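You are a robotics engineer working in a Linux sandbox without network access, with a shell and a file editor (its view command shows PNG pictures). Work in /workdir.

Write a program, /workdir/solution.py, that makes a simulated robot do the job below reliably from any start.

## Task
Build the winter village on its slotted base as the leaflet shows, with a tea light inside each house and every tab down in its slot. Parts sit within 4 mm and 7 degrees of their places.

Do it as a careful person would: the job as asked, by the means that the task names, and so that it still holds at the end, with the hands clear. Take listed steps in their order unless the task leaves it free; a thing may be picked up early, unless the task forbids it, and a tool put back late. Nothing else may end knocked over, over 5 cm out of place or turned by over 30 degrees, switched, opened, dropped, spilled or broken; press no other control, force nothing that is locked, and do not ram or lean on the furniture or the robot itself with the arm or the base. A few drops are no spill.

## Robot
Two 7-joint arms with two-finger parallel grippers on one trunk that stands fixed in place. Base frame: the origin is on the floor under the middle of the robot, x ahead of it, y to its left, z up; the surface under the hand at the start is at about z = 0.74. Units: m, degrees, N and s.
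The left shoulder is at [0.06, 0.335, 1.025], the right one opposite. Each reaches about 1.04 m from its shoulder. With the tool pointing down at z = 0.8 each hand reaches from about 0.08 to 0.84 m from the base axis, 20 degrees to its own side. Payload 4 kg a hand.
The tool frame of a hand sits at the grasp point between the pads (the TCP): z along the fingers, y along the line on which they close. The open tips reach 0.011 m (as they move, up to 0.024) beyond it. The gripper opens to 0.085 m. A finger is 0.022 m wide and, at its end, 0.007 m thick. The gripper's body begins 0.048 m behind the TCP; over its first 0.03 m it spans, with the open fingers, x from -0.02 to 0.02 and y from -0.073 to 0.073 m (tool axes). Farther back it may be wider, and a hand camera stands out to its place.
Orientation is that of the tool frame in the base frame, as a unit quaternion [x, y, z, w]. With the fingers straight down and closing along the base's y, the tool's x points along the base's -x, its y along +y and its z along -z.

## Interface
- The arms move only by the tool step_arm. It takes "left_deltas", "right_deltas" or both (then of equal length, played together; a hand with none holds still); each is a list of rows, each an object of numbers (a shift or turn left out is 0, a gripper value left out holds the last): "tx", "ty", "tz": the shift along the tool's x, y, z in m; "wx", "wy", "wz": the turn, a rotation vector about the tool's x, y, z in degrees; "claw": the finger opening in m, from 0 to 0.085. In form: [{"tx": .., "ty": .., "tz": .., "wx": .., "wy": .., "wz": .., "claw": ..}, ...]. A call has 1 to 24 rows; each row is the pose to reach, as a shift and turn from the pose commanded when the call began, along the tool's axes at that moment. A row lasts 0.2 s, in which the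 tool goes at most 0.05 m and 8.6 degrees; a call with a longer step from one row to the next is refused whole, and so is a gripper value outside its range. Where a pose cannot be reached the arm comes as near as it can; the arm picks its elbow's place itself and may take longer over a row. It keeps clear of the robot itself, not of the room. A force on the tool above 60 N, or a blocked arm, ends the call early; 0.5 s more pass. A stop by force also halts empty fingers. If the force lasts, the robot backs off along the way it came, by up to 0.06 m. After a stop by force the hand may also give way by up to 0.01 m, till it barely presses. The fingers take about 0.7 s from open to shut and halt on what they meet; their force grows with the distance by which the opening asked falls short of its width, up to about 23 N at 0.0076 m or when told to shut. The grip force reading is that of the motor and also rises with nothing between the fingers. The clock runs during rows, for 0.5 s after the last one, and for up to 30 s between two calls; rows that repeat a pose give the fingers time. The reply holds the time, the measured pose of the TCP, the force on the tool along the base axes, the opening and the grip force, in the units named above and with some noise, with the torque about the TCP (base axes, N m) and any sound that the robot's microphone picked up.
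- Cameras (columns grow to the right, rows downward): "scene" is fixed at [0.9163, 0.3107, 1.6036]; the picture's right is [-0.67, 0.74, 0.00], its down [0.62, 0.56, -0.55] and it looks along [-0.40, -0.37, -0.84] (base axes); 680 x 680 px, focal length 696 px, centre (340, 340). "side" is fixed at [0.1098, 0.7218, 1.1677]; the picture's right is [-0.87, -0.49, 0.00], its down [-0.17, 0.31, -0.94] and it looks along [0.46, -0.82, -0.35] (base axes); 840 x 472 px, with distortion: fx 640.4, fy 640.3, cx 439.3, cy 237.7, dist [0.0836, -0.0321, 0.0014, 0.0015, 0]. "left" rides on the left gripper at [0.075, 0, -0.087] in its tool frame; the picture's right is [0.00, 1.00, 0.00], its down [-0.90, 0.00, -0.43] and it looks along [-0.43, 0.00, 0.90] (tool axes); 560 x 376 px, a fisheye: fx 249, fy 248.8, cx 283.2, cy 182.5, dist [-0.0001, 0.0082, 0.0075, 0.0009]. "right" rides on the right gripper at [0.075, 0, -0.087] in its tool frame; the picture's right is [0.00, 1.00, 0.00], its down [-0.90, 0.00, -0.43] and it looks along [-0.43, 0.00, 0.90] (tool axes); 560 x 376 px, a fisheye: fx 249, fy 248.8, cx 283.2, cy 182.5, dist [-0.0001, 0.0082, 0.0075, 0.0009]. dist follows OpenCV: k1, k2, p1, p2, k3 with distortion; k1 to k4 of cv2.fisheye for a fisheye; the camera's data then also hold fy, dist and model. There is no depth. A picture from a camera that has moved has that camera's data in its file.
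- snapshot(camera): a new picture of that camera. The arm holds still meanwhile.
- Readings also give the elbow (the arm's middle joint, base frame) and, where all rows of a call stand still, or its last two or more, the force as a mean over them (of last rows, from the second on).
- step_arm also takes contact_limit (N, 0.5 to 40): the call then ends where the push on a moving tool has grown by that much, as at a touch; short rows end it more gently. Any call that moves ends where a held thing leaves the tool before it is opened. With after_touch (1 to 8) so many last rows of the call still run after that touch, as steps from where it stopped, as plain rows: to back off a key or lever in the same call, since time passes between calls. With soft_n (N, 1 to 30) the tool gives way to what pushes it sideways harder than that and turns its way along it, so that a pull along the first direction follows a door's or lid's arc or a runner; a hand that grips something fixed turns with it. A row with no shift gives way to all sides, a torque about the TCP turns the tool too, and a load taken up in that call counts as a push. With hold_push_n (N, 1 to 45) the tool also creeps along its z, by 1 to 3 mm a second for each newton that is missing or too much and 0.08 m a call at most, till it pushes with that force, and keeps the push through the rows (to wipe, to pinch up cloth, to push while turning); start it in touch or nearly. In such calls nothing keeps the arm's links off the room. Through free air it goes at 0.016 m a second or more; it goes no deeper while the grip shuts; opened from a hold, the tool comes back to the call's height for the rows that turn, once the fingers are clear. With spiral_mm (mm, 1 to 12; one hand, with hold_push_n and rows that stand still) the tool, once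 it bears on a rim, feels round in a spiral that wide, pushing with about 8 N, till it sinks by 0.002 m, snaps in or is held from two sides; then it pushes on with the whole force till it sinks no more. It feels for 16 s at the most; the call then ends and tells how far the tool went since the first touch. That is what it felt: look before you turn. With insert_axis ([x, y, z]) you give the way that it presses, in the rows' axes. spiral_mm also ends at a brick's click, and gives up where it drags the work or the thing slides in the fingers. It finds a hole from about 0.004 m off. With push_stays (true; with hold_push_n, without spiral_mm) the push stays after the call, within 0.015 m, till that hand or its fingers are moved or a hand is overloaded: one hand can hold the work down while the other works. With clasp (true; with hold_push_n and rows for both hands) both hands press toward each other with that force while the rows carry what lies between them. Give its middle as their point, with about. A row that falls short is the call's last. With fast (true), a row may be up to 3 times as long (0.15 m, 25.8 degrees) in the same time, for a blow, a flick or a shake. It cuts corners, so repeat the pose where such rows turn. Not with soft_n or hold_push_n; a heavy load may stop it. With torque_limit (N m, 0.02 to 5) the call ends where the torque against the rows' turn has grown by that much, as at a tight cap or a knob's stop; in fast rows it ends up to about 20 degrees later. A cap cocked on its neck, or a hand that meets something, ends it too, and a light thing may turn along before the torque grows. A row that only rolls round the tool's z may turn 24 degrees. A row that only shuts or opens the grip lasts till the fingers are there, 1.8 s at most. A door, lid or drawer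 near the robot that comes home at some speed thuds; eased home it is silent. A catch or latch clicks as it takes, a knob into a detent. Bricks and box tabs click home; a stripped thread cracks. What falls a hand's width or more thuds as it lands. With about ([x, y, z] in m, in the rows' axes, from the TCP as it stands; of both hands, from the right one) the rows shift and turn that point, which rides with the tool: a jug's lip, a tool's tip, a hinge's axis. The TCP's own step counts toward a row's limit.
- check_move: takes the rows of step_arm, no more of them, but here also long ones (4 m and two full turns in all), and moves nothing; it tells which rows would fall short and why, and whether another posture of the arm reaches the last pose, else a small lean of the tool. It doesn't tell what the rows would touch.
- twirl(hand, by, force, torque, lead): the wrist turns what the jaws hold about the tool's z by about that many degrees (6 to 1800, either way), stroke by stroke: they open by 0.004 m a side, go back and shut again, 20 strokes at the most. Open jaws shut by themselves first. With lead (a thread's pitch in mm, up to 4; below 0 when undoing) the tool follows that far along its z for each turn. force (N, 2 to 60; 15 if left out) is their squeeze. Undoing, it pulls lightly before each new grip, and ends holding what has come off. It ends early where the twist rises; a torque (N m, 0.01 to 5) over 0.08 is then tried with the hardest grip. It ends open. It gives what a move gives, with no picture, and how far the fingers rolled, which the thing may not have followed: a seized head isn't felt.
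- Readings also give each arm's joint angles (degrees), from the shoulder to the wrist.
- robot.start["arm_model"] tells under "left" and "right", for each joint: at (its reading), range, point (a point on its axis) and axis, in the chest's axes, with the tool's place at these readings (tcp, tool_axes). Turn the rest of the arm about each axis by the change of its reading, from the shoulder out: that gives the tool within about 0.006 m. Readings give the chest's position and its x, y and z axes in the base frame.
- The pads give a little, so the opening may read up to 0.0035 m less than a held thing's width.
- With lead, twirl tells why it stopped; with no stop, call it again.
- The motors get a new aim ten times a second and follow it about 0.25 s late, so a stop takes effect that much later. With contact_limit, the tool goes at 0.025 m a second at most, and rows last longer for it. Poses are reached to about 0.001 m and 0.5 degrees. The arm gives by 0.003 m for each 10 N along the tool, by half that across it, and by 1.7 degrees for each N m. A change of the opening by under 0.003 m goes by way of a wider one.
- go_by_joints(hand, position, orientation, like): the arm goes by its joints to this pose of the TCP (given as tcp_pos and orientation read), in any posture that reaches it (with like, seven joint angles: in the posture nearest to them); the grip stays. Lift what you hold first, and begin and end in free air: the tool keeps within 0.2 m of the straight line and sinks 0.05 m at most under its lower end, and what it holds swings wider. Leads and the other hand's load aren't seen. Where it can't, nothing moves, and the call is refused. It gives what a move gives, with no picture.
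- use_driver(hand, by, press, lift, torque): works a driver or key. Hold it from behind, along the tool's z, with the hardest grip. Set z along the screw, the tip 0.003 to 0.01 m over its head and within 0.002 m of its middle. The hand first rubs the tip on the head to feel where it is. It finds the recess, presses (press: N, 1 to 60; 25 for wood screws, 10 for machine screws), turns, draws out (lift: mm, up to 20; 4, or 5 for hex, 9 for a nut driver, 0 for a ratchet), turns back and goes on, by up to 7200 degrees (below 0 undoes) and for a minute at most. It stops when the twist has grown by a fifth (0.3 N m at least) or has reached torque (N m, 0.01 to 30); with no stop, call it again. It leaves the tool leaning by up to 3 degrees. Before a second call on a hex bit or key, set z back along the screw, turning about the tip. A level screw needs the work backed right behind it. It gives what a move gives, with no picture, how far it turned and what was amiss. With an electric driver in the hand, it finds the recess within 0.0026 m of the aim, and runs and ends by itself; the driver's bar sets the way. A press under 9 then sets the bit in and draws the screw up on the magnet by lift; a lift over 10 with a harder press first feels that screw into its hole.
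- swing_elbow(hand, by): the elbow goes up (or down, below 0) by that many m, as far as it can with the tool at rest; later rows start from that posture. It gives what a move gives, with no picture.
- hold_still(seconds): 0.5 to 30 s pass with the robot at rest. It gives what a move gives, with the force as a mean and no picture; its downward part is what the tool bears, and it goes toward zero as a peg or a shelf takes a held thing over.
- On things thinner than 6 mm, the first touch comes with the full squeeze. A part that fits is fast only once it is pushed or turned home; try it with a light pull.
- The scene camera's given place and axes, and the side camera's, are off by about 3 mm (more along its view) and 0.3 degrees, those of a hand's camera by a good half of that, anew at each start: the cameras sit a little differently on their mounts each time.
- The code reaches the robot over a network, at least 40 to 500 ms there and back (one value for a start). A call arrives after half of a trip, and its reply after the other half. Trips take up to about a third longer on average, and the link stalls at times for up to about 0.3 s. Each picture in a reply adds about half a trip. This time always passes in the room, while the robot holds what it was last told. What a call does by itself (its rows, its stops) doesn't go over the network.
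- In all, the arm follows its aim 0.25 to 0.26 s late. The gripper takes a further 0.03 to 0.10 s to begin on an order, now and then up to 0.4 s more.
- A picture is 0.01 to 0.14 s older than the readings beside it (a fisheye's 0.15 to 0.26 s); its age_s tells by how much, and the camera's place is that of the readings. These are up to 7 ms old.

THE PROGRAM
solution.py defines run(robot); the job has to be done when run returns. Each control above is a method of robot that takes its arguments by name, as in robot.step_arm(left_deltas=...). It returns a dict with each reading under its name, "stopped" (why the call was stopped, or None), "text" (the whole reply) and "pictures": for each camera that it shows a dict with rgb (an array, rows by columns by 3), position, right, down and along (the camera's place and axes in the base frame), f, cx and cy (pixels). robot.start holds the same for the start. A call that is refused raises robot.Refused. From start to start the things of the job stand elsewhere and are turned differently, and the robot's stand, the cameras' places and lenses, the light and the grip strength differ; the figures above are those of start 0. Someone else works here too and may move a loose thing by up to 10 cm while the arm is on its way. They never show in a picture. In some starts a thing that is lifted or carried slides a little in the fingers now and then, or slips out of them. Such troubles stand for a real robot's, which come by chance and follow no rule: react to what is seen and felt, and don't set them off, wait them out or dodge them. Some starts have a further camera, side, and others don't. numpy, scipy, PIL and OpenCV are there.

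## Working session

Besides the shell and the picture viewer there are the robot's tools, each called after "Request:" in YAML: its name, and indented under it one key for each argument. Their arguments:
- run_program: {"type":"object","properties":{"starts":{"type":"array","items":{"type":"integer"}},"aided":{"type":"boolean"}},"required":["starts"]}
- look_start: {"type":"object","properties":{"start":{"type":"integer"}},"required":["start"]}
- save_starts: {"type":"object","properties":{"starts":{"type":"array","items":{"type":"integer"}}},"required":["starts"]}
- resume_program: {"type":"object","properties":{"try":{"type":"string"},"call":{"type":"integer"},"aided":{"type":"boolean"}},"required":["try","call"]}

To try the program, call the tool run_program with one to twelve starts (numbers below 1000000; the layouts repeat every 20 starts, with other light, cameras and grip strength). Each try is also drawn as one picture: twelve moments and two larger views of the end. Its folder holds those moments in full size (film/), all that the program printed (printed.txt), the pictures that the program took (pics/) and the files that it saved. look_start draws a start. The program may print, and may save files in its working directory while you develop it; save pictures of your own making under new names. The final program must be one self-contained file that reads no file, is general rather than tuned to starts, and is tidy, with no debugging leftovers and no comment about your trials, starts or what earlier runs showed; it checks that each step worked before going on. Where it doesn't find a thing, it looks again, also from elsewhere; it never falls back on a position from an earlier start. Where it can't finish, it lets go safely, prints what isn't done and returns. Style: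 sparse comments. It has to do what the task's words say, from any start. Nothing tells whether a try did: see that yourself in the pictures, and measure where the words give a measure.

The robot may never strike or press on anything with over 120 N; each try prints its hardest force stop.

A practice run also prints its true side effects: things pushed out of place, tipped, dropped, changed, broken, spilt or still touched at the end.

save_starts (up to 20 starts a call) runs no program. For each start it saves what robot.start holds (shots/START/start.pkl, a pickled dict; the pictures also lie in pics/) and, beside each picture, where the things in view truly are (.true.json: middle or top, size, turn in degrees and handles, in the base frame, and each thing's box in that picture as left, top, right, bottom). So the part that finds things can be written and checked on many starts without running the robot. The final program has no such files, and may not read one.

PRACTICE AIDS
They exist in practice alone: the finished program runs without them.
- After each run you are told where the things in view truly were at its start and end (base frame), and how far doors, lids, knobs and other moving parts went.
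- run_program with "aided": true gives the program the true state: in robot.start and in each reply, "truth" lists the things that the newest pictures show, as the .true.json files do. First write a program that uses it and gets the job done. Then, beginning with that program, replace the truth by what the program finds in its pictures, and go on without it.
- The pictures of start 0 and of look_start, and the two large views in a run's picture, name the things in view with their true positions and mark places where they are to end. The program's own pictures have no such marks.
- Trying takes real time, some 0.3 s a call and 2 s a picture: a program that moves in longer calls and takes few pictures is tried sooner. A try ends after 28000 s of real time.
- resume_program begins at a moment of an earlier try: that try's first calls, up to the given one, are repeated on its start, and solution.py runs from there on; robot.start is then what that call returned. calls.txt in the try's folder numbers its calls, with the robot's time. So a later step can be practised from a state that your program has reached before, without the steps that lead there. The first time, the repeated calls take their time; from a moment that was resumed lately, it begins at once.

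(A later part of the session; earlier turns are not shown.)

View /workdir/v/m0.png

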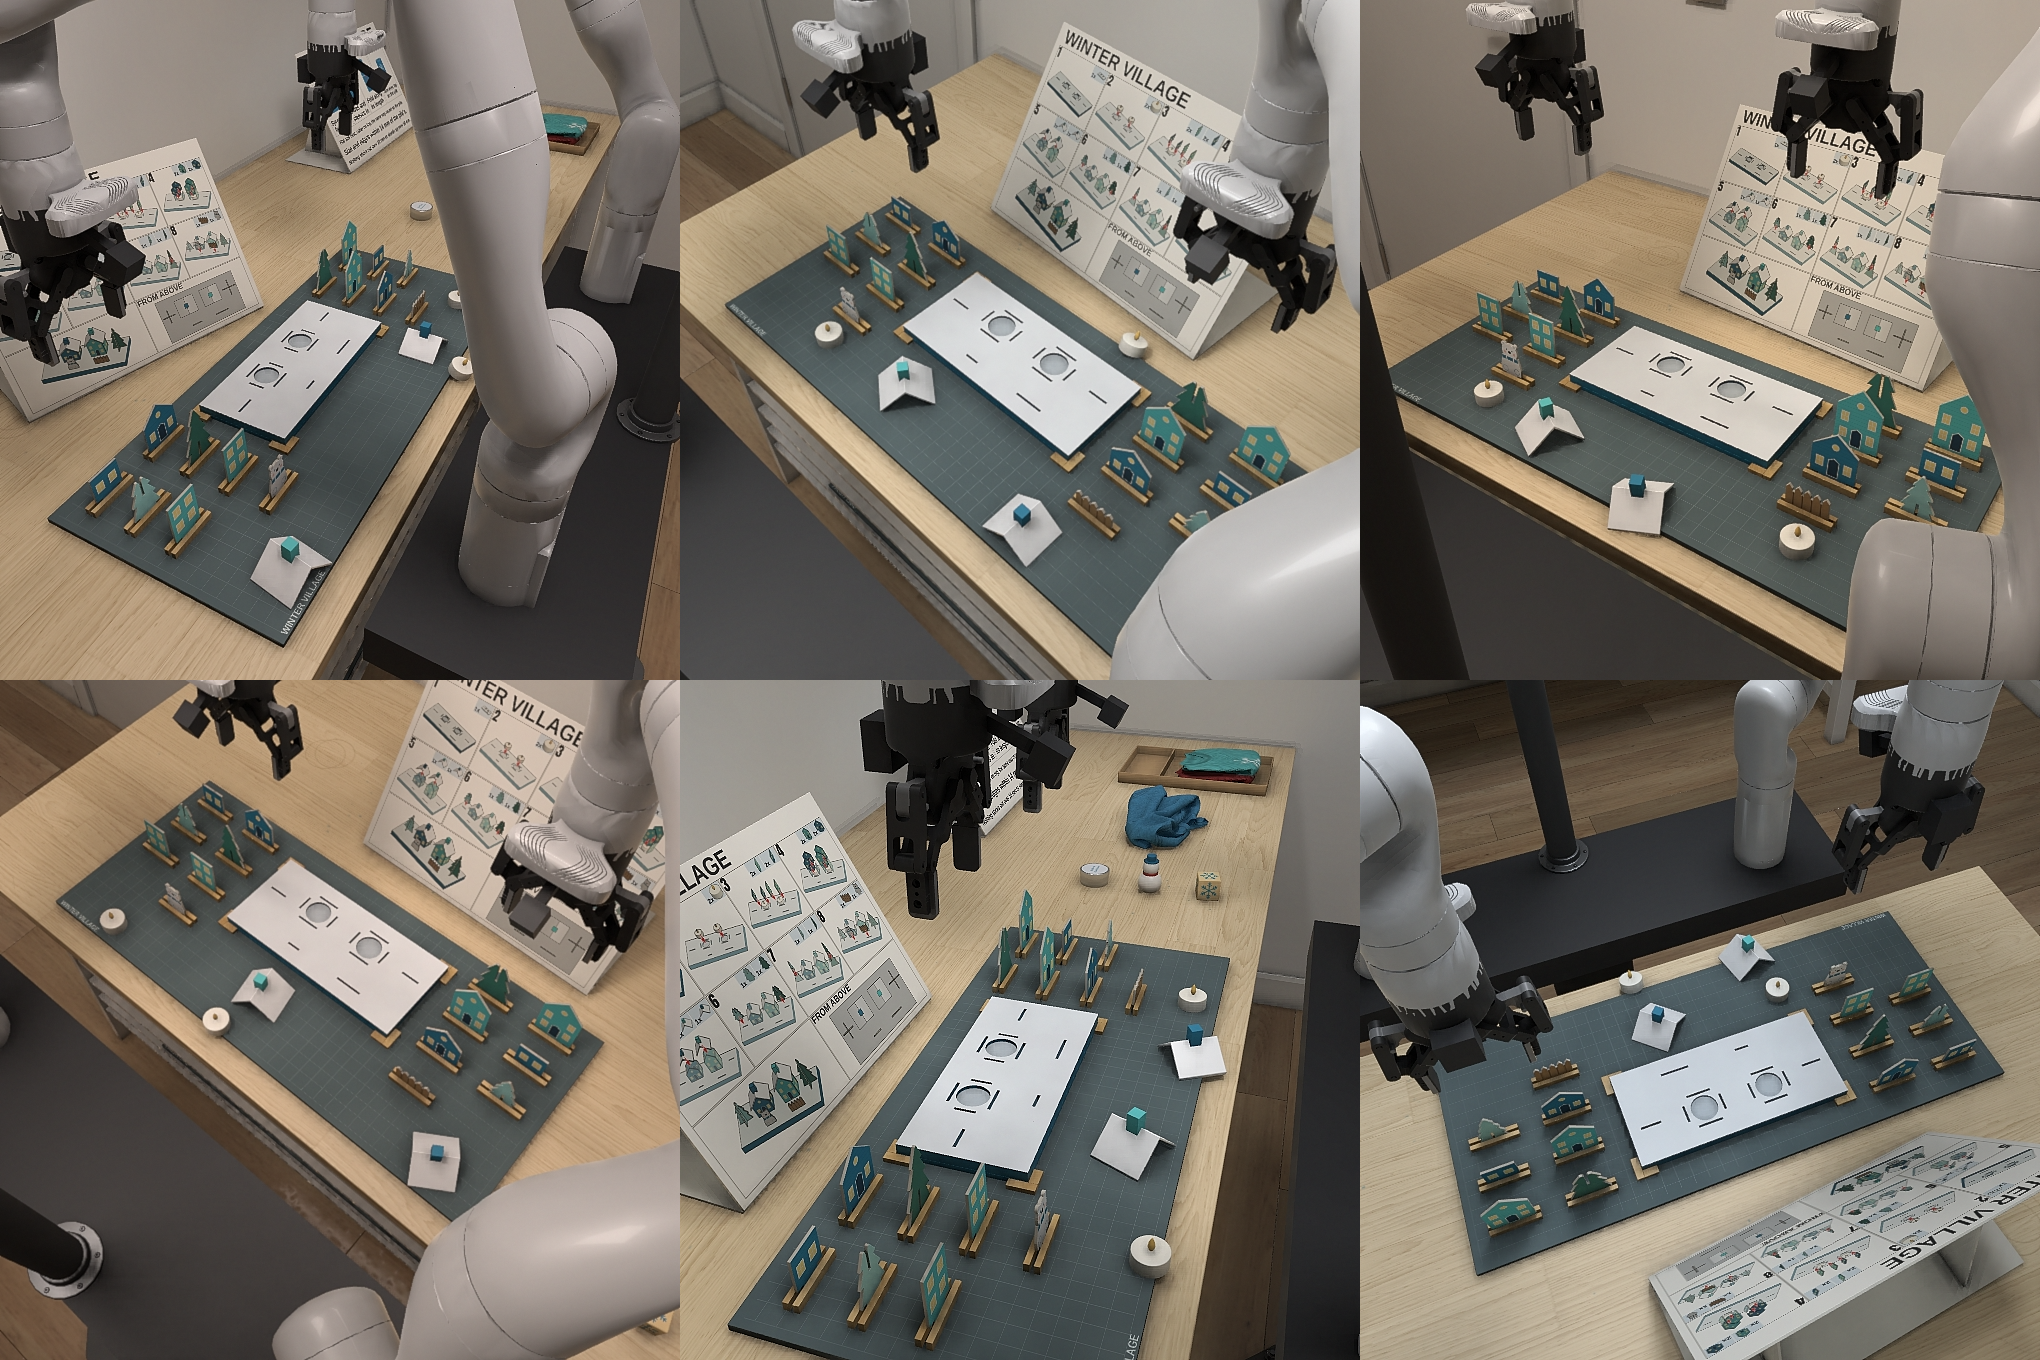

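```bash
cd /workdir; cat > tr.py <<'E'
import json,glob,pickle
def truth(s):
    T={}
    for f in sorted(glob.glob(f'shots/{s}/pics/*.true.json')):
        for t in json.load(open(f))['things']:
            t.pop('box',None);T[str(t)]=t
    return list(T.values())
E
python3 -c "
from tr import *
for s in (1,2):
    print(s)
    for t in truth(s): print('  ',list(t.values()))
for s in range(20):
    T=truth(s)
    print(s,len(T))
    for t in T:
        if 'roof' in t['name'] or 'light' in t['name'] or t['name'] in('tall fir crown','short fir crown') or not any(k in t['name'] for k in ('wall','fir')): print('  ',t['name'],t.get('centre'),t.get('yaw'),t.get('tilt'),t.get('foot_top_z'))
"
```

```text
1
   ['blue gable wall', [0.511, 0.36, 0.783], [0.056, 0.003, 0.071], -90.0, 2, [0.748, 0.819]]
   ['blue side wall', [0.451, -0.18, 0.772], [0.043, 0.003, 0.048], -90.0, 2, [0.748, 0.796]]
   ['blue gable wall', [0.391, -0.08, 0.783], [0.056, 0.003, 0.071], -90.0, 2, [0.748, 0.819]]
   ['blue side wall', [0.511, 0.46, 0.772], [0.043, 0.003, 0.048], -90.0, 2, [0.748, 0.796]]
   ['blue chimney roof', [0.285, 0.0, 0.771], [0.07, 0.058, 0.047], -90.0, 0, [0.748, 0.794]]
   ['battery tea light', [0.28, -0.147, 0.764], [0.036, 0.036, 0.032], -31.0, 0, [0.748, 0.78]]
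   ['teal gable wall', [0.452, -0.08, 0.794], [0.056, 0.003, 0.093], -90.0, 2, [0.748, 0.841]]
   ['teal side wall', [0.391, 0.36, 0.781], [0.043, 0.003, 0.066], -90.0, 2, [0.748, 0.814]]
   ['teal gable wall', [0.512, -0.18, 0.794], [0.056, 0.003, 0.093], -90.0, 2, [0.748, 0.841]]
   ['teal side wall', [0.391, 0.46, 0.781], [0.043, 0.003, 0.066], -90.0, 2, [0.748, 0.814]]
   ['teal chimney roof', [0.26, 0.446, 0.774], [0.07, 0.058, 0.052], 80.0, 0, [0.748, 0.799]]
   ['battery tea light', [0.211, 0.028, 0.76], [0.036, 0.036, 0.032], -141.0, 17, [0.737, 0.783]]
   ['tall fir foot', [0.512, -0.08, 0.788], [0.054, 0.003, 0.08], -90.0, 2, [0.748, 0.828]]
   ['tall fir crown', [0.45, 0.36, 0.792], [0.054, 0.003, 0.088], -90.0, 0, [0.748, 0.836]]
   ['short fir foot', [0.451, 0.46, 0.778], [0.044, 0.003, 0.061], -90.0, 2, [0.748, 0.809]]
   ['short fir crown', [0.39, -0.18, 0.78], [0.044, 0.003, 0.064], -90.0, 0, [0.748, 0.812]]
2
   ['blue gable wall', [0.561, 0.31, 0.783], [0.056, 0.003, 0.071], -90.0, 2, [0.748, 0.819]]
   ['blue side wall', [0.501, -0.23, 0.772], [0.043, 0.003, 0.048], -90.0, 2, [0.748, 0.796]]
   ['blue gable wall', [0.441, -0.13, 0.783], [0.056, 0.003, 0.071], -90.0, 2, [0.748, 0.819]]
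   ['blue side wall', [0.561, 0.41, 0.772], [0.043, 0.003, 0.048], -90.0, 2, [0.748, 0.796]]
   ['blue chimney roof', [0.313, -0.081, 0.771], [0.07, 0.058, 0.047], 89.0, 0, [0.748, 0.794]]
   ['battery tea light', [0.339, 0.306, 0.764], [0.036, 0.036, 0.032], 164.0, 0, [0.748, 0.78]]
   ['teal gable wall', [0.502, -0.13, 0.794], [0.056, 0.003, 0.093], -90.0, 2, [0.748, 0.841]]
   ['teal side wall', [0.441, 0.31, 0.781], [0.043, 0.003, 0.066], -90.0, 2, [0.748, 0.814]]
   ['teal gable wall', [0.562, -0.23, 0.794], [0.056, 0.003, 0.093], -90.0, 2, [0.748, 0.841]]
   ['teal side wall', [0.441, 0.41, 0.781], [0.043, 0.003, 0.066], -90.0, 2, [0.748, 0.814]]
   ['teal chimney roof', [0.353, 0.164, 0.774], [0.07, 0.058, 0.052], -37.0, 0, [0.748, 0.799]]
   ['battery tea light', [0.614, -0.004, 0.761], [0.036, 0.036, 0.032], 160.0, 24, [0.738, 0.785]]
   ['tall fir foot', [0.562, -0.13, 0.788], [0.054, 0.003, 0.08], -90.0, 2, [0.748, 0.828]]
   ['tall fir crown', [0.5, 0.31, 0.792], [0.054, 0.003, 0.088], -90.0, 0, [0.748, 0.836]]
   ['short fir foot', [0.501, 0.41, 0.778], [0.044, 0.003, 0.061], -90.0, 2, [0.748, 0.809]]
   ['short fir crown', [0.44, -0.23, 0.78], [0.044, 0.003, 0.064], -90.0, 0, [0.748, 0.812]]
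0 16
   blue chimney roof [0.452, -0.107, 0.771] 146.0 0 [0.748, 0.794]
   battery tea light [0.357, 0.192, 0.76] 62.0 15 [0.738, 0.782]
   teal chimney roof [0.457, 0.076, 0.774] 33.0 0 [0.748, 0.799]
   battery tea light [0.434, -0.023, 0.764] 153.0 0 [0.748, 0.78]
   tall fir crown [0.6, 0.21, 0.792] -90.0 0 [0.748, 0.836]
   short fir crown [0.54, -0.33, 0.78] -90.0 0 [0.748, 0.812]
1 16
   blue chimney roof [0.285, 0.0, 0.771] -90.0 0 [0.748, 0.794]
   battery tea light [0.28, -0.147, 0.764] -31.0 0 [0.748, 0.78]
   teal chimney roof [0.26, 0.446, 0.774] 80.0 0 [0.748, 0.799]
   battery tea light [0.211, 0.028, 0.76] -141.0 17 [0.737, 0.783]
   tall fir crown [0.45, 0.36, 0.792] -90.0 0 [0.748, 0.836]
   short fir crown [0.39, -0.18, 0.78] -90.0 0 [0.748, 0.812]
2 16
   blue chimney roof [0.313, -0.081, 0.771] 89.0 0 [0.748, 0.794]
   battery tea light [0.339, 0.306, 0.764] 164.0 0 [0.748, 0.78]
   teal chimney roof [0.353, 0.164, 0.774] -37.0 0 [0.748, 0.799]
   battery tea light [0.614, -0.004, 0.761] 160.0 24 [0.738, 0.785]
   tall fir crown [0.5, 0.31, 0.792] -90.0 0 [0.748, 0.836]
   short fir crown [0.44, -0.23, 0.78] -90.0 0 [0.748, 0.812]
3 16
   blue chimney roof [0.239, 0.028, 0.769] 22.0 8 [0.74, 0.798]
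   battery tea light [0.285, -0.142, 0.764] 11.0 0 [0.748, 0.78]
   teal chimney roof [0.274, 0.193, 0.774] 150.0 0 [0.748, 0.799]
   battery tea light [0.283, 0.305, 0.764] -21.0 0 [0.748, 0.78]
   tall fir crown [0.45, 0.31, 0.792] -90.0 0 [0.748, 0.836]
   short fir crown [0.39, -0.23, 0.78] -90.0 0 [0.748, 0.812]
4 16
   blue chimney roof [0.319, -0.262, 0.771] 32.0 0 [0.748, 0.794]
   battery tea light [0.304, 0.316, 0.764] -96.0 0 [0.748, 0.78]
   teal chimney roof [0.356, 0.064, 0.774] 102.0 0 [0.748, 0.799]
   battery tea light [0.283, 0.082, 0.764] -107.0 0 [0.748, 0.78]
   tall fir crown [0.5, 0.26, 0.792] -90.0 0 [0.748, 0.836]
   short fir crown [0.44, -0.28, 0.78] -90.0 0 [0.748, 0.812]
5 16
   blue chimney roof [0.292, -0.021, 0.771] 121.0 0 [0.748, 0.794]
   battery tea light [0.309, -0.143, 0.764] -40.0 0 [0.748, 0.78]
   teal chimney roof [0.326, 0.159, 0.774] 67.0 0 [0.748, 0.799]
   battery tea light [0.283, 0.301, 0.764] -77.0 0 [0.748, 0.78]
   tall fir crown [0.5, 0.31, 0.792] -90.0 0 [0.748, 0.836]
   short fir crown [0.44, -0.23, 0.78] -90.0 0 [0.748, 0.812]
6 16
   blue chimney roof [0.353, 0.035, 0.771] -43.0 0 [0.748, 0.794]
   battery tea light [0.36, 0.224, 0.764] 121.0 0 [0.748, 0.78]
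   teal chimney roof [0.284, 0.207, 0.774] 103.0 0 [0.748, 0.799]
   battery tea light [0.26, 0.022, 0.76] -144.0 17 [0.738, 0.783]
   tall fir crown [0.5, 0.31, 0.792] -90.0 0 [0.748, 0.836]
   short fir crown [0.44, -0.23, 0.78] -90.0 0 [0.748, 0.812]
7 16
   blue chimney roof [0.293, -0.282, 0.767] 8.0 7 [0.74, 0.794]
   battery tea light [0.37, -0.125, 0.764] -116.0 0 [0.748, 0.78]
   teal chimney roof [0.327, 0.053, 0.774] 93.0 0 [0.748, 0.799]
   battery tea light [0.307, 0.175, 0.764] 77.0 0 [0.748, 0.78]
   tall fir crown [0.5, 0.16, 0.792] -90.0 0 [0.748, 0.836]
   short fir crown [0.44, -0.38, 0.78] -90.0 0 [0.748, 0.812]
8 16
   blue chimney roof [0.383, -0.373, 0.771] -83.0 0 [0.748, 0.794]
   battery tea light [0.286, 0.087, 0.764] 3.0 0 [0.748, 0.78]
   teal chimney roof [0.293, -0.179, 0.774] 36.0 0 [0.748, 0.799]
   battery tea light [0.281, 0.17, 0.764] 48.0 0 [0.748, 0.78]
   tall fir crown [0.5, 0.16, 0.792] -90.0 0 [0.748, 0.836]
   short fir crown [0.44, -0.38, 0.78] -90.0 0 [0.748, 0.812]
9 16
   blue chimney roof [0.297, -0.208, 0.771] 56.0 0 [0.748, 0.794]
   battery tea light [0.258, -0.064, 0.76] 84.0 15 [0.739, 0.781]
   teal chimney roof [0.281, 0.167, 0.77] -31.0 7 [0.74, 0.799]
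   battery tea light [0.303, 0.257, 0.764] 60.0 0 [0.748, 0.78]
   tall fir crown [0.5, 0.26, 0.792] -90.0 0 [0.748, 0.836]
   short fir crown [0.44, -0.28, 0.78] -90.0 0 [0.748, 0.812]
10 16
   blue chimney roof [0.243, -0.207, 0.771] -135.0 0 [0.748, 0.794]
   battery tea light [0.306, -0.309, 0.764] 46.0 0 [0.748, 0.78]
   teal chimney roof [0.26, 0.227, 0.774] 32.0 0 [0.748, 0.799]
   battery tea light [0.279, 0.311, 0.764] 88.0 0 [0.748, 0.78]
   tall fir crown [0.45, 0.21, 0.792] -90.0 0 [0.748, 0.836]
   short fir crown [0.39, -0.33, 0.78] -90.0 0 [0.748, 0.812]
11 16
   blue chimney roof [0.267, -0.169, 0.771] -140.0 0 [0.748, 0.794]
   battery tea light [0.233, 0.249, 0.764] 103.0 0 [0.748, 0.78]
   teal chimney roof [0.325, 0.409, 0.77] 76.0 7 [0.74, 0.799]
   battery tea light [0.212, 0.022, 0.761] 121.0 19 [0.737, 0.784]
   tall fir crown [0.45, 0.26, 0.792] -90.0 0 [0.748, 0.836]
   short fir crown [0.39, -0.28, 0.78] -90.0 0 [0.748, 0.812]
12 16
   blue chimney roof [0.298, -0.278, 0.771] 65.0 0 [0.748, 0.794]
   battery tea light [0.563, -0.091, 0.762] -86.0 28 [0.739, 0.785]
   teal chimney roof [0.311, 0.092, 0.774] 83.0 0 [0.748, 0.799]
   battery tea light [0.244, 0.004, 0.764] -172.0 0 [0.748, 0.78]
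   tall fir crown [0.45, 0.26, 0.792] -90.0 0 [0.748, 0.836]
   short fir crown [0.39, -0.28, 0.78] -90.0 0 [0.748, 0.812]
13 16
   blue chimney roof [0.312, -0.089, 0.771] -116.0 0 [0.748, 0.794]
   battery tea light [0.289, 0.108, 0.764] -90.0 0 [0.748, 0.78]
   teal chimney roof [0.621, 0.395, 0.77] 28.0 7 [0.74, 0.799]
   battery tea light [0.264, 0.012, 0.761] -119.0 21 [0.737, 0.784]
   tall fir crown [0.5, 0.31, 0.792] -90.0 0 [0.748, 0.836]
   short fir crown [0.44, -0.23, 0.78] -90.0 0 [0.748, 0.812]
14 16
   blue chimney roof [0.292, -0.217, 0.771] -97.0 0 [0.748, 0.795]
   battery tea light [0.395, -0.274, 0.764] -137.0 0 [0.748, 0.78]
   teal chimney roof [0.376, 0.359, 0.774] 161.0 0 [0.748, 0.799]
   battery tea light [0.376, 0.122, 0.764] 155.0 0 [0.748, 0.78]
   tall fir crown [0.5, 0.26, 0.792] -90.0 0 [0.748, 0.836]
   short fir crown [0.44, -0.28, 0.78] -90.0 0 [0.748, 0.812]
15 16
   blue chimney roof [0.261, -0.088, 0.771] 72.0 0 [0.748, 0.794]
   battery tea light [0.251, 0.168, 0.764] 153.0 0 [0.748, 0.78]
   teal chimney roof [0.254, 0.085, 0.774] 12.0 0 [0.748, 0.799]
   battery tea light [0.216, 0.006, 0.761] -31.0 25 [0.737, 0.786]
   tall fir crown [0.45, 0.16, 0.792] -90.0 0 [0.748, 0.836]
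   short fir crown [0.39, -0.38, 0.78] -90.0 0 [0.748, 0.812]
16 16
   blue chimney roof [0.337, -0.052, 0.771] 142.0 0 [0.748, 0.794]
   battery tea light [0.647, 0.061, 0.764] -128.0 0 [0.748, 0.78]
   teal chimney roof [0.376, 0.351, 0.774] 80.0 0 [0.748, 0.799]
   battery tea light [0.376, -0.225, 0.764] -27.0 0 [0.748, 0.78]
   tall fir crown [0.55, 0.26, 0.792] -90.0 0 [0.748, 0.836]
   short fir crown [0.49, -0.28, 0.78] -90.0 0 [0.748, 0.812]
17 16
   blue chimney roof [0.411, -0.21, 0.771] 121.0 0 [0.748, 0.794]
   battery tea light [0.716, -0.112, 0.761] -111.0 21 [0.738, 0.784]
   teal chimney roof [0.435, 0.18, 0.774] -90.0 0 [0.748, 0.799]
   battery tea light [0.362, 0.206, 0.761] -144.0 19 [0.737, 0.784]
   tall fir crown [0.6, 0.26, 0.792] -90.0 0 [0.748, 0.836]
   short fir crown [0.54, -0.28, 0.78] -90.0 0 [0.748, 0.812]
18 16
   blue chimney roof [0.482, -0.281, 0.767] -104.0 7 [0.74, 0.794]
   battery tea light [0.334, 0.074, 0.764] -99.0 0 [0.748, 0.78]
   teal chimney roof [0.576, 0.547, 0.77] 128.0 7 [0.74, 0.799]
   battery tea light [0.643, 0.162, 0.764] -101.0 0 [0.748, 0.78]
   tall fir crown [0.55, 0.36, 0.792] -90.0 0 [0.748, 0.836]
   short fir crown [0.49, -0.18, 0.78] -90.0 0 [0.748, 0.812]
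19 16
   blue chimney roof [0.349, -0.183, 0.771] 65.0 0 [0.748, 0.794]
   battery tea light [0.37, 0.113, 0.764] -77.0 0 [0.748, 0.78]
   teal chimney roof [0.265, 0.118, 0.772] -91.0 14 [0.74, 0.804]
   battery tea light [0.339, 0.471, 0.764] 179.0 0 [0.748, 0.78]
   tall fir crown [0.5, 0.36, 0.792] -90.0 0 [0.748, 0.836]
   short fir crown [0.44, -0.18, 0.78] -90.0 0 [0.748, 0.812]
```

View /workdir/v/m1.png

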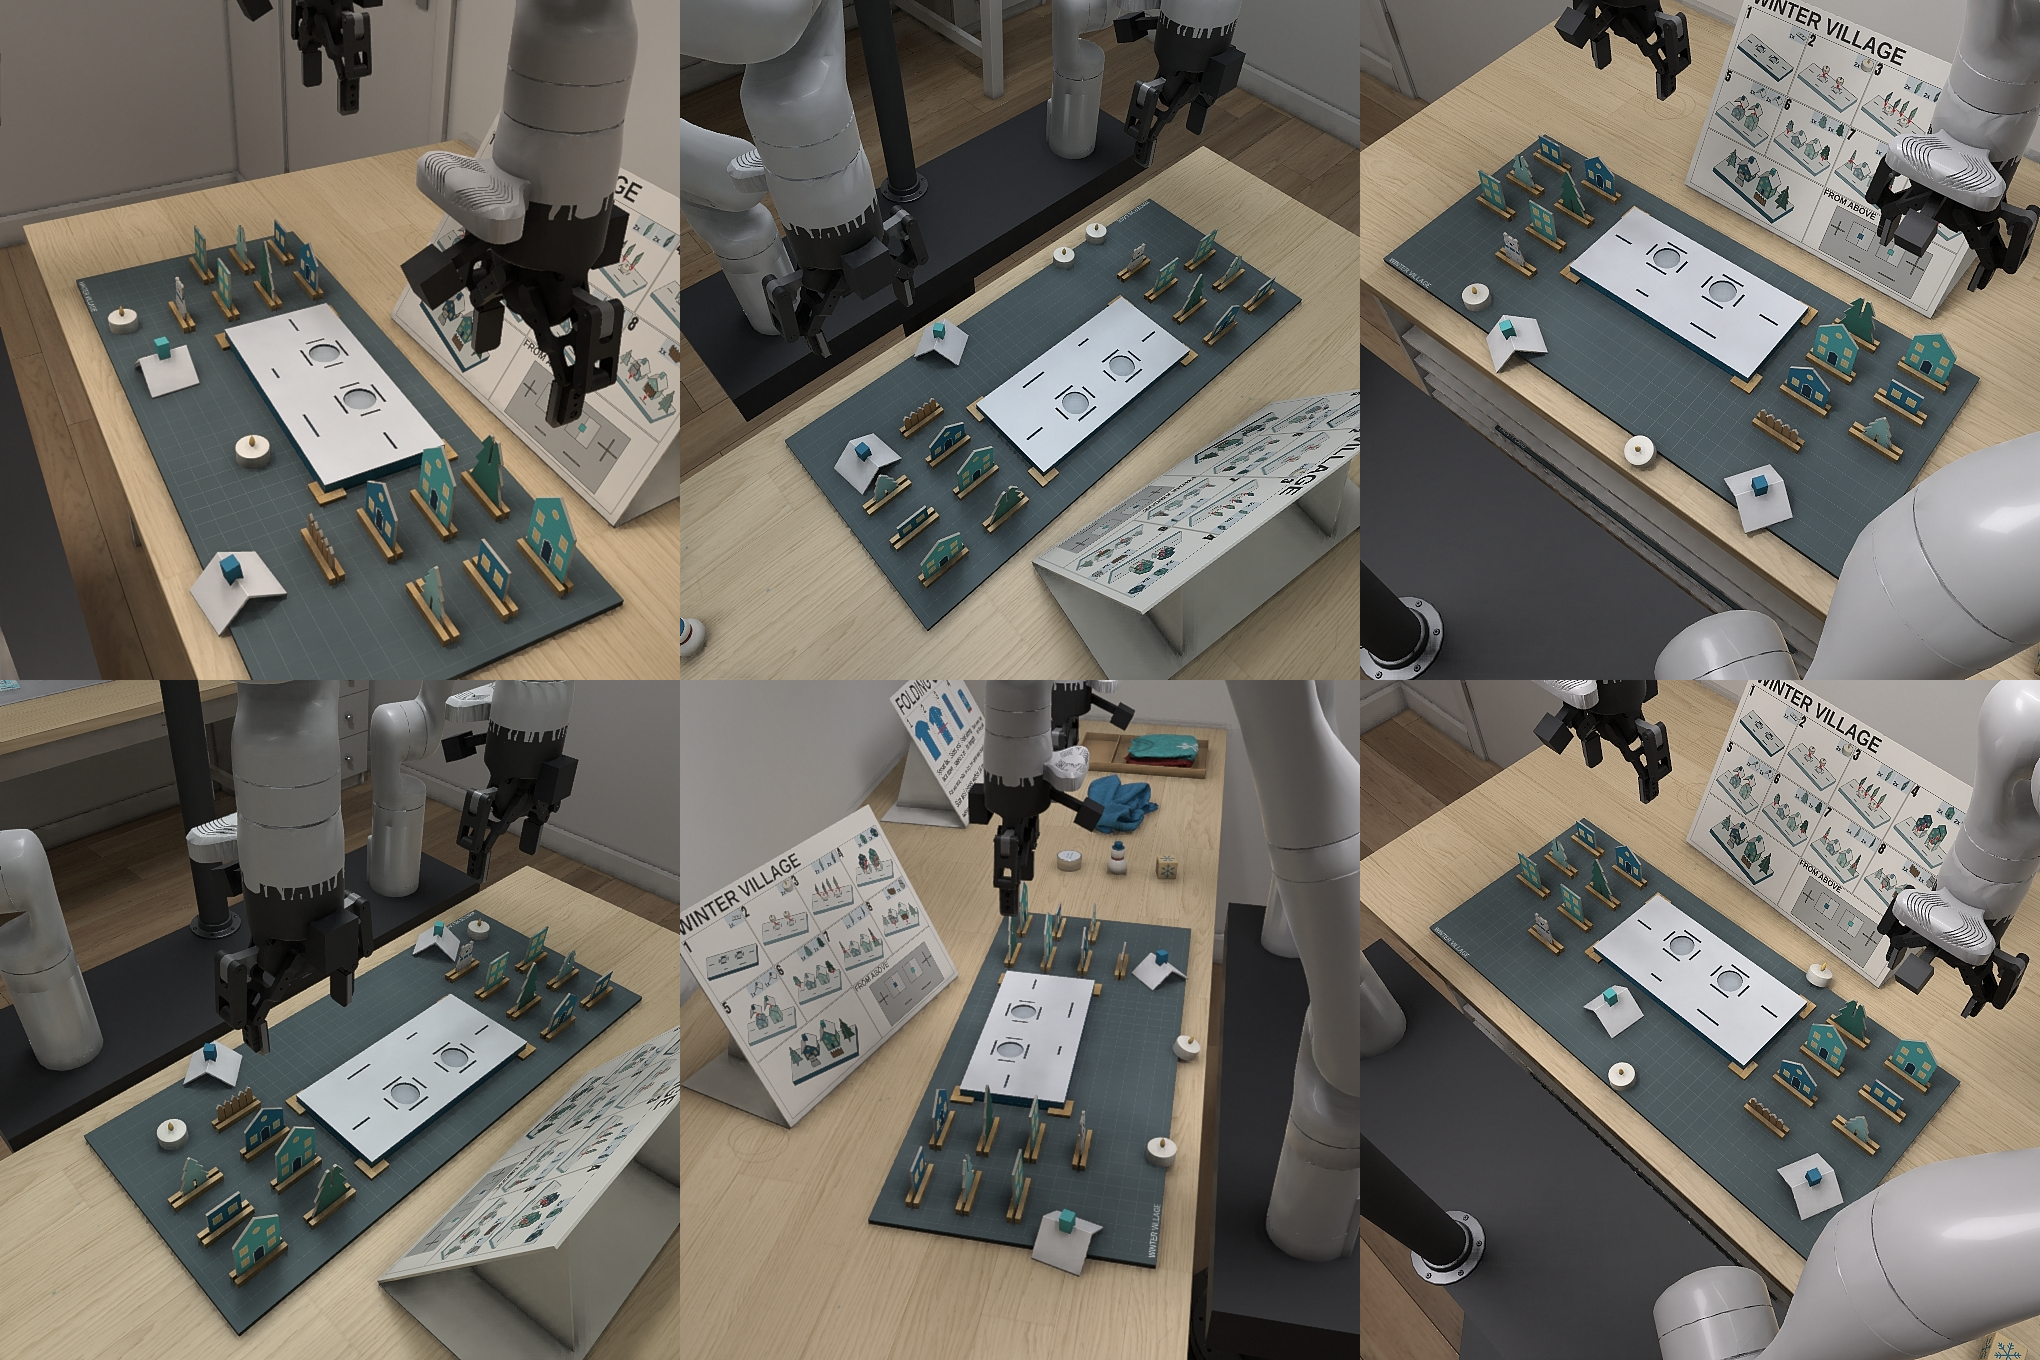

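```bash
cd /workdir; cat > camlib.py <<'E'
import numpy as np, cv2, json, pickle
class Cam:
    def __init__(s,p):
        s.rgb=p.get('rgb'); s.pos=np.array(p['position'],float)
        M=np.array([p['right'],p['down'],p['along']],float).T
        u,_,vt=np.linalg.svd(M); s.R=u@vt
        s.f=np.array([p['f'],p.get('fy',p['f'])]); s.c=np.array([p['cx'],p['cy']],float)
        s.model=p.get('model'); s.k=np.array(p.get('dist',[0]*5),float)
    def project(s,P):
        q=(np.asarray(P,float)-s.pos)@s.R
        k=s.k
        if s.model=='fisheye':
            r=np.hypot(q[...,0],q[...,1])+1e-12; t=np.arctan2(r,q[...,2]); t2=t*t
            d=t*(1+t2*(k[0]+t2*(k[1]+t2*(k[2]+t2*k[3]))))
            return q[...,:2]*(d/r)[...,None]*s.f+s.c
        x=q[...,0]/q[...,2]; y=q[...,1]/q[...,2]; r2=x*x+y*y
        g=1+r2*(k[0]+r2*(k[1]+r2*k[4]))
        return np.stack([x*g+2*k[2]*x*y+k[3]*(r2+2*x*x),y*g+k[2]*(r2+2*y*y)+2*k[3]*x*y],-1)*s.f+s.c
    def ray(s,uv):
        uv=np.asarray(uv,float); n=(uv-s.c)/s.f; k=s.k
        if s.model=='fisheye':
            d=np.linalg.norm(n,axis=-1)+1e-12; t=d.copy()
            for _ in range(10):
                t2=t*t; t=d/(1+t2*(k[0]+t2*(k[1]+t2*(k[2]+t2*k[3]))))
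            q=np.concatenate([n*(np.sin(t)/d)[...,None],np.cos(t)[...,None]],-1)
        else:
            m=cv2.undistortPoints(n.reshape(-1,1,2),np.eye(3),k).reshape(n.shape)
            q=np.concatenate([m,np.ones(m.shape[:-1]+(1,))],-1); q/=np.linalg.norm(q,axis=-1,keepdims=True)
        return q@s.R.T
    def onz(s,uv,z):
        r=s.ray(uv); return s.pos+r*((z-s.pos[2])/r[...,2])[...,None]
    def rect(s,o,u,v,w,h,res,interp=cv2.INTER_CUBIC):
        a,b=np.meshgrid((np.arange(w))*res,(np.arange(h))*res)
        P=np.array(o)+a[...,None]*np.array(u)+b[...,None]*np.array(v)
        m=s.project(P).astype(np.float32)
        return cv2.remap(s.rgb,m[...,0],m[...,1],interp)
def tri(cams,uvs):
    A=np.zeros((3,3));b=np.zeros(3)
    for c,uv in zip(cams,uvs):
        r=c.ray(np.array([uv]))[0];M=np.eye(3)-np.outer(r,r);A+=M;b+=M@c.pos
    return np.linalg.solve(A,b)
def start(s): return pickle.load(open(f'shots/{s}/start.pkl','rb'))
def load(path):
    p=json.load(open(path.replace('.png','.json')));p['rgb']=cv2.imread(path)[...,::-1].copy();return Cam(p)
def save(n,im): cv2.imwrite(n,np.ascontiguousarray(im[...,::-1]) if im.ndim==3 else im)
E
python3 -c "
from camlib import *
d=start(0);a=Cam(d['pictures']['scene']);b=Cam(d['pictures']['side'])
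print(tri([a,b],[(203,678),(102,122)]),tri([a,b],[(343,614),(199,334)]))
print(b.onz(np.array([(199,334),(397,247),(119,294)]),0.74))
print(tri([a,b],[(-3,346),(327,90)]))
print(a.onz(np.array([(250,185),(648,463),(503,665),(93,299)]),0.748))
print(tri([a,b],[(379,494),(312,306)]),tri([a,b],[(447,424),(409,327)]))
"
```

```text
[0.93237716 0.18077209 1.00434395] [0.78262254 0.19491934 0.72984259]
[[ 0.7674662   0.20925772  0.74      ]
 [ 0.70874302 -0.18847744  0.74      ]
 [ 0.97069827  0.17961614  0.74      ]]
[ 0.8666037  -0.20790788  1.00578628]
[[ 0.37291547 -0.3910181   0.748     ]
 [ 0.37466151  0.36621509  0.748     ]
 [ 0.70376192  0.36540525  0.748     ]
 [ 0.70198243 -0.39259513  0.748     ]]
[0.64695247 0.13037918 0.77181922] [0.50381363 0.1274776  0.77047846]
```

```bash
cd /workdir; cat > mot.py <<'E'
import numpy as np, cv2, pickle, time
from scipy.spatial.transform import Rotation as Rot
DOWN=np.diag([-1.,1,-1])
def rz(a): return Rot.from_euler('z',a,degrees=True).as_matrix()
def ry(a): return Rot.from_euler('y',a,degrees=True).as_matrix()
def rx(a): return Rot.from_euler('x',a,degrees=True).as_matrix()
class Arm:
    def __init__(s,robot,n):
        s.robot=robot;s.n=n;s.read(robot.start);s.p=s.mp.copy();s.R=s.mR.copy()
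    def read(s,r):
        s.r=r;s.mp=np.array(r[s.n+'_tcp_pos']);s.mR=Rot.from_quat(r[s.n+'_orientation']).as_matrix()
        s.F=np.array(r[s.n+'_contact_force']);s.op=r[s.n+'_opening'];s.q=r[s.n+'_joint angles']
    def rows(s,poses,claw=None):
        out=[]
        for p,R in poses:
            t=s.R.T@(p-s.p);w=Rot.from_matrix(s.R.T@R).as_rotvec(degrees=True)
            d=dict(zip(('tx','ty','tz','wx','wy','wz'),map(float,(*t,*w))))
            if claw is not None:d['claw']=claw
            out.append(d)
        return out
    def go(s,p=None,R=None,claw=None,step=0.04,hold=0,**kw):
        p=s.p if p is None else np.array(p,float);R=s.R if R is None else R
        w=Rot.from_matrix(s.R.T@R).as_rotvec(degrees=True)
        n=int(max(1,np.ceil(np.linalg.norm(p-s.p)/step),np.ceil(np.linalg.norm(w)/8)))
        ps=[(s.p+(p-s.p)*k/n,s.R@Rot.from_rotvec(w*k/n,degrees=True).as_matrix()) for k in range(1,n+1)]
        ps+=ps[-1:]*hold
        for i in range(0,len(ps),24):
            c=ps[i:i+24]
            r=s.robot.step_arm(**{s.n+'_deltas':s.rows(c,claw)},**kw);s.read(r)
            if r['stopped']:
                print('STOP',r['stopped']);s.p=s.mp.copy();s.R=s.mR.copy();return r
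            s.p,s.R=c[-1]
        return r
    def show(s,t=''):
        print(t,s.n,'t',s.r['clock'],'p',s.mp,'err',np.round((s.mp-s.p)*1e3,2),np.round(Rot.from_matrix(s.mR@s.R.T).as_rotvec(degrees=True),2),'F',s.F,'op',s.op,s.r[s.n+'_gripper_force'],'q',s.q)
E
cat mot.py > solution.py; cat >> solution.py <<'E'
def run(robot):
    L=Arm(robot,'left');R=Arm(robot,'right')
    r=R.go([0.4,-0.45,1.05]);print(r['text']);print(r.keys(),r['pictures'].keys());R.show()
    o=np.array([0.768,0.209,0.74]);u=np.array([0.709,-0.188,0.74])-o;v=np.array([0.16,-0.024,0.265])
    n=np.array([-0.844,0.126,0.52])
    Rt=rz(-8.5)@ry(-45)@DOWN
    for a,b in [(0.17,0.72),(0.39,0.72),(0.61,0.72),(0.83,0.72),(0.83,0.45),(0.61,0.45),(0.39,0.45),(0.17,0.45),(0.27,0.2),(0.73,0.2)]:
        c=o+a*u+b*v+0.135*n
        p=c-Rt@np.array([0.075,0,-0.087])
        L.go(p,Rt,hold=1);L.show()
        t=time.time();r=robot.snapshot(camera='left');print(time.time()-t)
    print(r['text'],r.keys())
    L.go([0.55,0,0.95],DOWN)
    for p in [(0.58,0,0.9),(0.6,0.04,0.82),(0.6,-0.06,0.82),(0.45,0.076,0.84),(0.434,-0.023,0.83)]:
        L.go(p,hold=1);L.show();robot.snapshot(camera='left')
    L.go([0.45,0.1,1.0])
E
```

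```text
(no output)
```

Request:
run_program:
  starts: [0]
  aided: true

```text
start 0: the program ran to its end; ended at 44 s after 33 calls; force stops 0; side effects: none; picture: runs/002_start0/film.png
truly, at the start (base frame, m): blue gable wall middle [0.661, 0.21, 0.783], turned -90.0 degrees; blue side wall middle [0.601, -0.33, 0.772], turned -90.0 degrees; blue gable wall middle [0.542, -0.23, 0.783], turned -90.0 degrees; blue side wall middle [0.661, 0.31, 0.772], turned -90.0 degrees; blue chimney roof middle [0.452, -0.107, 0.771], turned 146.0 degrees; battery tea light middle [0.357, 0.192, 0.76], turned 62.0 degrees; teal gable wall middle [0.602, -0.23, 0.794], turned -90.0 degrees; teal side wall middle [0.541, 0.21, 0.781], turned -90.0 degrees; teal gable wall middle [0.662, -0.33, 0.794], turned -90.0 degrees; teal side wall middle [0.541, 0.31, 0.781], turned -90.0 degrees; teal chimney roof middle [0.457, 0.076, 0.774], turned 33.0 degrees; battery tea light middle [0.434, -0.023, 0.764], turned 153.0 degrees; tall fir foot middle [0.662, -0.23, 0.788], turned -90.0 degrees; tall fir crown middle [0.6, 0.21, 0.792], turned -90.0 degrees; short fir foot middle [0.601, 0.31, 0.778], turned -90.0 degrees; short fir crown middle [0.54, -0.33, 0.78], turned -90.0 degrees
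truly, at the end (base frame, m): blue gable wall middle [0.661, 0.21, 0.783], turned -90.0 degrees; blue side wall middle [0.601, -0.33, 0.772], turned -90.0 degrees; blue gable wall middle [0.542, -0.23, 0.783], turned -90.0 degrees; blue side wall middle [0.661, 0.31, 0.772], turned -90.0 degrees; blue chimney roof middle [0.452, -0.107, 0.771], turned 146.0 degrees; battery tea light middle [0.357, 0.192, 0.76], turned 62.0 degrees; teal gable wall middle [0.602, -0.23, 0.794], turned -90.0 degrees; teal side wall middle [0.541, 0.21, 0.781], turned -90.0 degrees; teal gable wall middle [0.662, -0.33, 0.794], turned -90.0 degrees; teal side wall middle [0.541, 0.31, 0.781], turned -90.0 degrees; teal chimney roof middle [0.457, 0.076, 0.774], turned 33.0 degrees; battery tea light middle [0.434, -0.023, 0.764], turned 153.0 degrees; tall fir foot middle [0.662, -0.23, 0.788], turned -90.0 degrees; tall fir crown middle [0.6, 0.21, 0.792], turned -90.0 degrees; short fir foot middle [0.601, 0.31, 0.778], turned -90.0 degrees; short fir crown middle [0.54, -0.33, 0.78], turned -90.0 degrees
981017112731934
 left t 7.3 p [0.8574 0.0362 0.9905] err [-2.14 -0.77 -2.01] [ 0.1  -0.06 -0.15] F [-0.7  0.4  0.6] op 0.085 0.1 q [18.7, 53.0, -14.3, 51.3, 37.4, 36.8, 143.4]
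0.71624755859375
 left t 9.4 p [ 0.8461 -0.0495  0.992 ] err [-0.46  0.87 -0.51] [ 0.1  -0.06 -0.15] F [ 0.4  0.4 -0.2] op 0.085 0.0 q [27.5, 58.3, -12.8, 39.4, 38.1, 44.8, 140.3]
0.7377457618713379
 left t 12.2 p [ 0.833  -0.1372  0.9931] err [-0.58  0.51  0.59] [ 0.1  -0.06 -0.15] F [-0.1 -0.1 -0.5] op 0.085 0.0 q [36.7, 70.0, -12.6, 12.8, 36.9, 59.3, 143.8]
0.8148207664489746
 left t 15.1 p [ 0.7903 -0.1323  0.9198] err [-0.08 -1.07 -1.16] [ 0.1  -0.06 -0.15] F [ 0.  -0.5  0.6] op 0.085 0.0 q [37.8, 61.4, -5.9, 45.1, 42.7, 40.2, 124.7]
0.6730315685272217
 left t 17.0 p [ 0.8037 -0.0455  0.9209] err [ 0.34 -1.61 -0.06] [ 0.09 -0.17 -0.14] F [-0.1 -0.1  0.5] op 0.085 0.0 q [30.7, 54.7, -5.3, 59.7, 44.7, 30.1, 124.3]
0.6835036277770996
 left t 19.8 p [0.8154 0.0431 0.92  ] err [-0.94 -0.35 -0.96] [ 0.1  -0.06 -0.15] F [-0.4  0.4  0.1] op 0.085 0.1 q [22.0, 50.5, -6.4, 69.3, 46.1, 22.3, 127.2]
0.6727604866027832
 left t 21.7 p [0.8296 0.1311 0.9209] err [ 0.28  0.31 -0.06] [ 0.1  -0.06 -0.15] F [-0.1  0.5  0.2] op 0.085 0.0 q [10.9, 48.6, -11.0, 74.1, 46.7, 17.5, 133.9]
0.7197039127349854
 left t 23.7 p [0.7837 0.096  0.8541] err [ 0.28 -1.09 -0.61] [ 0.1  -0.06 -0.15] F [-0.3 -0.3 -0.2] op 0.085 0.0 q [28.7, 50.3, 12.5, 85.1, 49.1, 2.2, 115.7]
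0.8799223899841309
 left t 26.8 p [ 0.7575 -0.0861  0.8555] err [ 1.22 -0.57  0.79] [ 0.1  -0.06 -0.15] F [-0.6 -0.2 -0.9] op 0.085 0.2 q [42.8, 57.5, 9.3, 66.9, 41.9, 21.6, 113.3]
0.7337660789489746
taken dict_keys(['stopped', 'text', 'taken', 'truth', 'pictures'])
 left t 32.3 p [0.5805 0.0014 0.9003] err [0.5 1.4 0.3] [-0.   -0.   -0.11] F [-0.6 -0.9  0.1] op 0.085 0.1 q [24.5, 50.1, -18.1, 58.1, 14.4, 73.8, 139.7]
 left t 34.2 p [0.5994 0.0401 0.8216] err [-0.6  0.1  1.6] [-0.   -0.   -0.11] F [-0.2 -0.3 -0.1] op 0.085 0.0 q [20.0, 54.4, -17.8, 64.7, 16.2, 63.2, 142.0]
 left t 36.4 p [ 0.5977 -0.0591  0.819 ] err [-2.3  0.9 -1. ] [ 0.11 -0.   -0.11] F [ 0.5  0.5 -0.4] op 0.085 0.1 q [29.8, 62.0, -17.5, 47.8, 16.2, 72.0, 136.7]
 left t 38.9 p [0.4523 0.0754 0.8398] err [ 2.3 -0.6 -0.2] [-0.   -0.   -0.11] F [ 0.4 -0.1 -0.4] op 0.085 0.2 q [20.4, 37.0, -19.0, 98.5, 15.5, 47.1, 133.6]
 left t 41.0 p [ 0.433  -0.0234  0.8293] err [-1.  -0.4 -0.7] [ 0.11 -0.   -0.11] F [ 0.3  0.1 -0.2] op 0.085 0.0 q [32.9, 42.4, -17.3, 89.2, 15.1, 50.8, 124.6]
```

```bash
cd /workdir; ls runs/002_start0 runs/002_start0/pics runs/002_start0/film; head -c 2500 runs/002_start0/printed.txt; head -c 800 runs/002_start0/calls.txt; python3 -c "
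import cv2,glob,numpy as np
f=sorted(glob.glob('runs/002_start0/pics/*left.png'));print(f)
f=f[-15:]
im=[cv2.resize(cv2.imread(x)[::-1,::-1][90:376,130:430],None,fx=1.65,fy=1.65,interpolation=cv2.INTER_CUBIC) for x in f]
cv2.imwrite('v/a.png',np.vstack([np.hstack(im[:4]),np.hstack(im[4:8][::-1])]))
cv2.imwrite('v/b.png',np.hstack([cv2.resize(cv2.imread(x)[::-1,::-1],None,fx=1.7,fy=1.7,interpolation=cv2.INTER_CUBIC) for x in f[8:10]]))
"
```

```text
runs/002_start0:
calls.txt
film
film.png
pics
printed.txt
solution.py

runs/002_start0/film:
00_0s.png
01_5s.png
02_5s.png
03_12s.png
04_17s.png
05_24s.png
06_24s.png
07_30s.png
08_36s.png
09_44s.png
10_44s.png
11_44s.png

runs/002_start0/pics:
000_left.json
000_left.png
000_right.json
000_right.png
000_scene.json
000_scene.png
000_side.json
000_side.png
004_left.json
004_left.png
006_left.json
006_left.png
008_left.json
008_left.png
011_left.json
011_left.png
013_left.json
013_left.png
015_left.json
015_left.png
018_left.json
018_left.png
020_left.json
020_left.png
023_left.json
023_left.png
025_left.json
025_left.png
029_left.json
029_left.png
031_left.json
031_left.png
034_left.json
034_left.png
036_left.json
036_left.png
038_left.json
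038_left.png
clock: 1.9
left_tcp_pos: [0.4208, 0.185, 1.0718]
left_orientation: [-0.001, 1.0, 0.0, 0.0]
left_contact_force: [0.2, 0.3, -0.7]
left_wrist_torque: [0.0, 0.0, 0.01]
left_opening: 0.085
left_gripper_force: 0.1
left_joint angles: [-2.3, 13.2, -30.6, 88.6, 6.8, 80.0, 151.1]
left_elbow: [0.1543, 0.3418, 1.4345]
right_tcp_pos: [0.4002, -0.45, 1.0516]
right_orientation: [-0.001, 1.0, 0.003, 0.003]
right_contact_force: [-0.6, 1.3, -0.3]
right_wrist_torque: [-0.1, 0.01, 0.0]
right_opening: 0.085
right_gripper_force: 0.0
right_joint angles: [-76.4, 34.2, -92.3, 95.7, 34.1, 86.2, 161.4]
right_elbow: [0.1028, -0.5576, 1.376]
right joints allow a turn about the tool's z of: [360.0, -40.0]
chest position: [-0.0, 0.0001, 1.0248]
chest axes: [[1.0, -0.0001, -0.0001], [0.0001, 1.0, -0.0001], [0.0001, 0.0001, 1.0]]
dict_keys(['stopped', 'text', 'clock', 'left_tcp_pos', 'left_orientation', 'left_contact_force', 'left_wrist_torque', 'left_opening', 'left_gripper_force', 'left_joint angles', 'left_elbow', 'right_tcp_pos', 'right_orientation', 'right_contact_force', 'right_wrist_torque', 'right_opening', 'right_gripper_force', 'right_joint angles', 'right_elbow', "right joints allow a turn about the tool's z of", 'chest position', 'chest axes', 'truth', 'pictures']) dict_keys([])
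 right t 1.9 p [ 0.4002 -0.45    1.0516] err [0.2 0.  1.6] [ 0.34 -0.23  0.11] F [-0.6  1.3 -0.3] op 0.085 0.0 q [-76.4, 34.2, -92.3, 95.7, 34.1, 86.2, 161.4]
 left t 5.2 p [0.8705 0.1228 0.9928] err [-2.02 -1.51  0.29] [ 0.11  0.09 -0.14] F [ 0.3  1.1 -1.2] op 0.085 0.1 q [8.0, 50.8, -20.0, 56.7, 37.7, 33.1, 149.6]
0.9981017112731934
 left t 7.3 p [0.8574 0.0362 0.9905] err [-2.14 -0.77 -2.01] [ 0.1  -0.06 -0.15] F [-0.7  0.4  0.6] op 0.085 0.1 q [18.7, 53.0, -14.3, 51.3, 37.4, 36.8, 143.4]
0.71624755859375
 left t 9.4 p [ 0.8461 -0.0495  0.992 ] err [-0.46  0.87 -0.51] [ 0.1  -0.06 -0.15] F [ 0.4  0.4 -0.2] op 0.085 0.0 q [27.5, 58.3, -12.8, 39.4, 38.1, 44.8, 140.3]
0.7377457618713379
 left t 12.2 p [ 0.833  -0.1372  0.9931] err [-0.58  0.51  0.59] [ 0.1  -0.06 -0.15] F [-0.1 -0.1 -0.5] op 0.085 0.0 q [36.7, 70.0, -12.6, 12.8, 36.9, 59.3, 143.8]
0.8148207664489746
 left t 15.1 p [ 0.7903 -0.1323  0.9198] err [-0.08 -1.07 -1.16] [ 0.1  -0.06 -0.15] F [ 0.  -0.5  0.6] op 0.085 0.0 q [37.8, 61.4, -5.9, 45.1, 42.7, 40.2, 124.7]
0.6730315685272217
 left t 17.0 p [ 0.8037 -0.0455  0.9209] err [ 0.34 -1.61 -0.06] [ 0.09 -0.17 -0.14] F [-0.1 -0.1  0.5] op 0.085 0.0 q [30.7, 54.7, -5.3, 59.7, 44.7, 30.1, 124.1 1.9 s step_arm
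2 5.2 s step_arm
3 5.5 s snapshot
4 7.3 s step_arm
5 7.6 s snapshot
6 9.4 s step_arm
7 9.7 s snapshot
8 12.2 s step_arm
9 12.5 s snapshot
10 15.1 s step_arm
11 15.3 s snapshot
12 17.0 s step_arm
13 17.3 s snapshot
14 19.8 s step_arm
15 20.0 s snapshot
16 21.7 s step_arm
17 22.0 s snapshot
18 23.7 s step_arm
19 24.0 s snapshot
20 26.8 s step_arm
21 27.1 s snapshot
22 30.1 s step_arm
23 32.3 s step_arm
24 32.5 s snapshot
25 34.2 s step_arm
26 34.5 s snapshot
27 36.4 s step_arm
28 36.6 s snapshot
29 38.9 s step_arm
30 39.2 s snapshot
31 41.0 s step_arm
32 41.3 s snapshot
33 43.6 s step_arm
['runs/002_start0/pics/000_left.png', 'runs/002_start0/pics/004_left.png', 'runs/002_start0/pics/006_left.png', 'runs/002_start0/pics/008_left.png', 'runs/002_start0/pics/011_left.png', 'runs/002_start0/pics/013_left.png', 'runs/002_start0/pics/015_left.png', 'runs/002_start0/pics/018_left.png', 'runs/002_start0/pics/020_left.png', 'runs/002_start0/pics/023_left.png', 'runs/002_start0/pics/025_left.png', 'runs/002_start0/pics/029_left.png', 'runs/002_start0/pics/031_left.png', 'runs/002_start0/pics/034_left.png', 'runs/002_start0/pics/036_left.png', 'runs/002_start0/pics/038_left.png']
```

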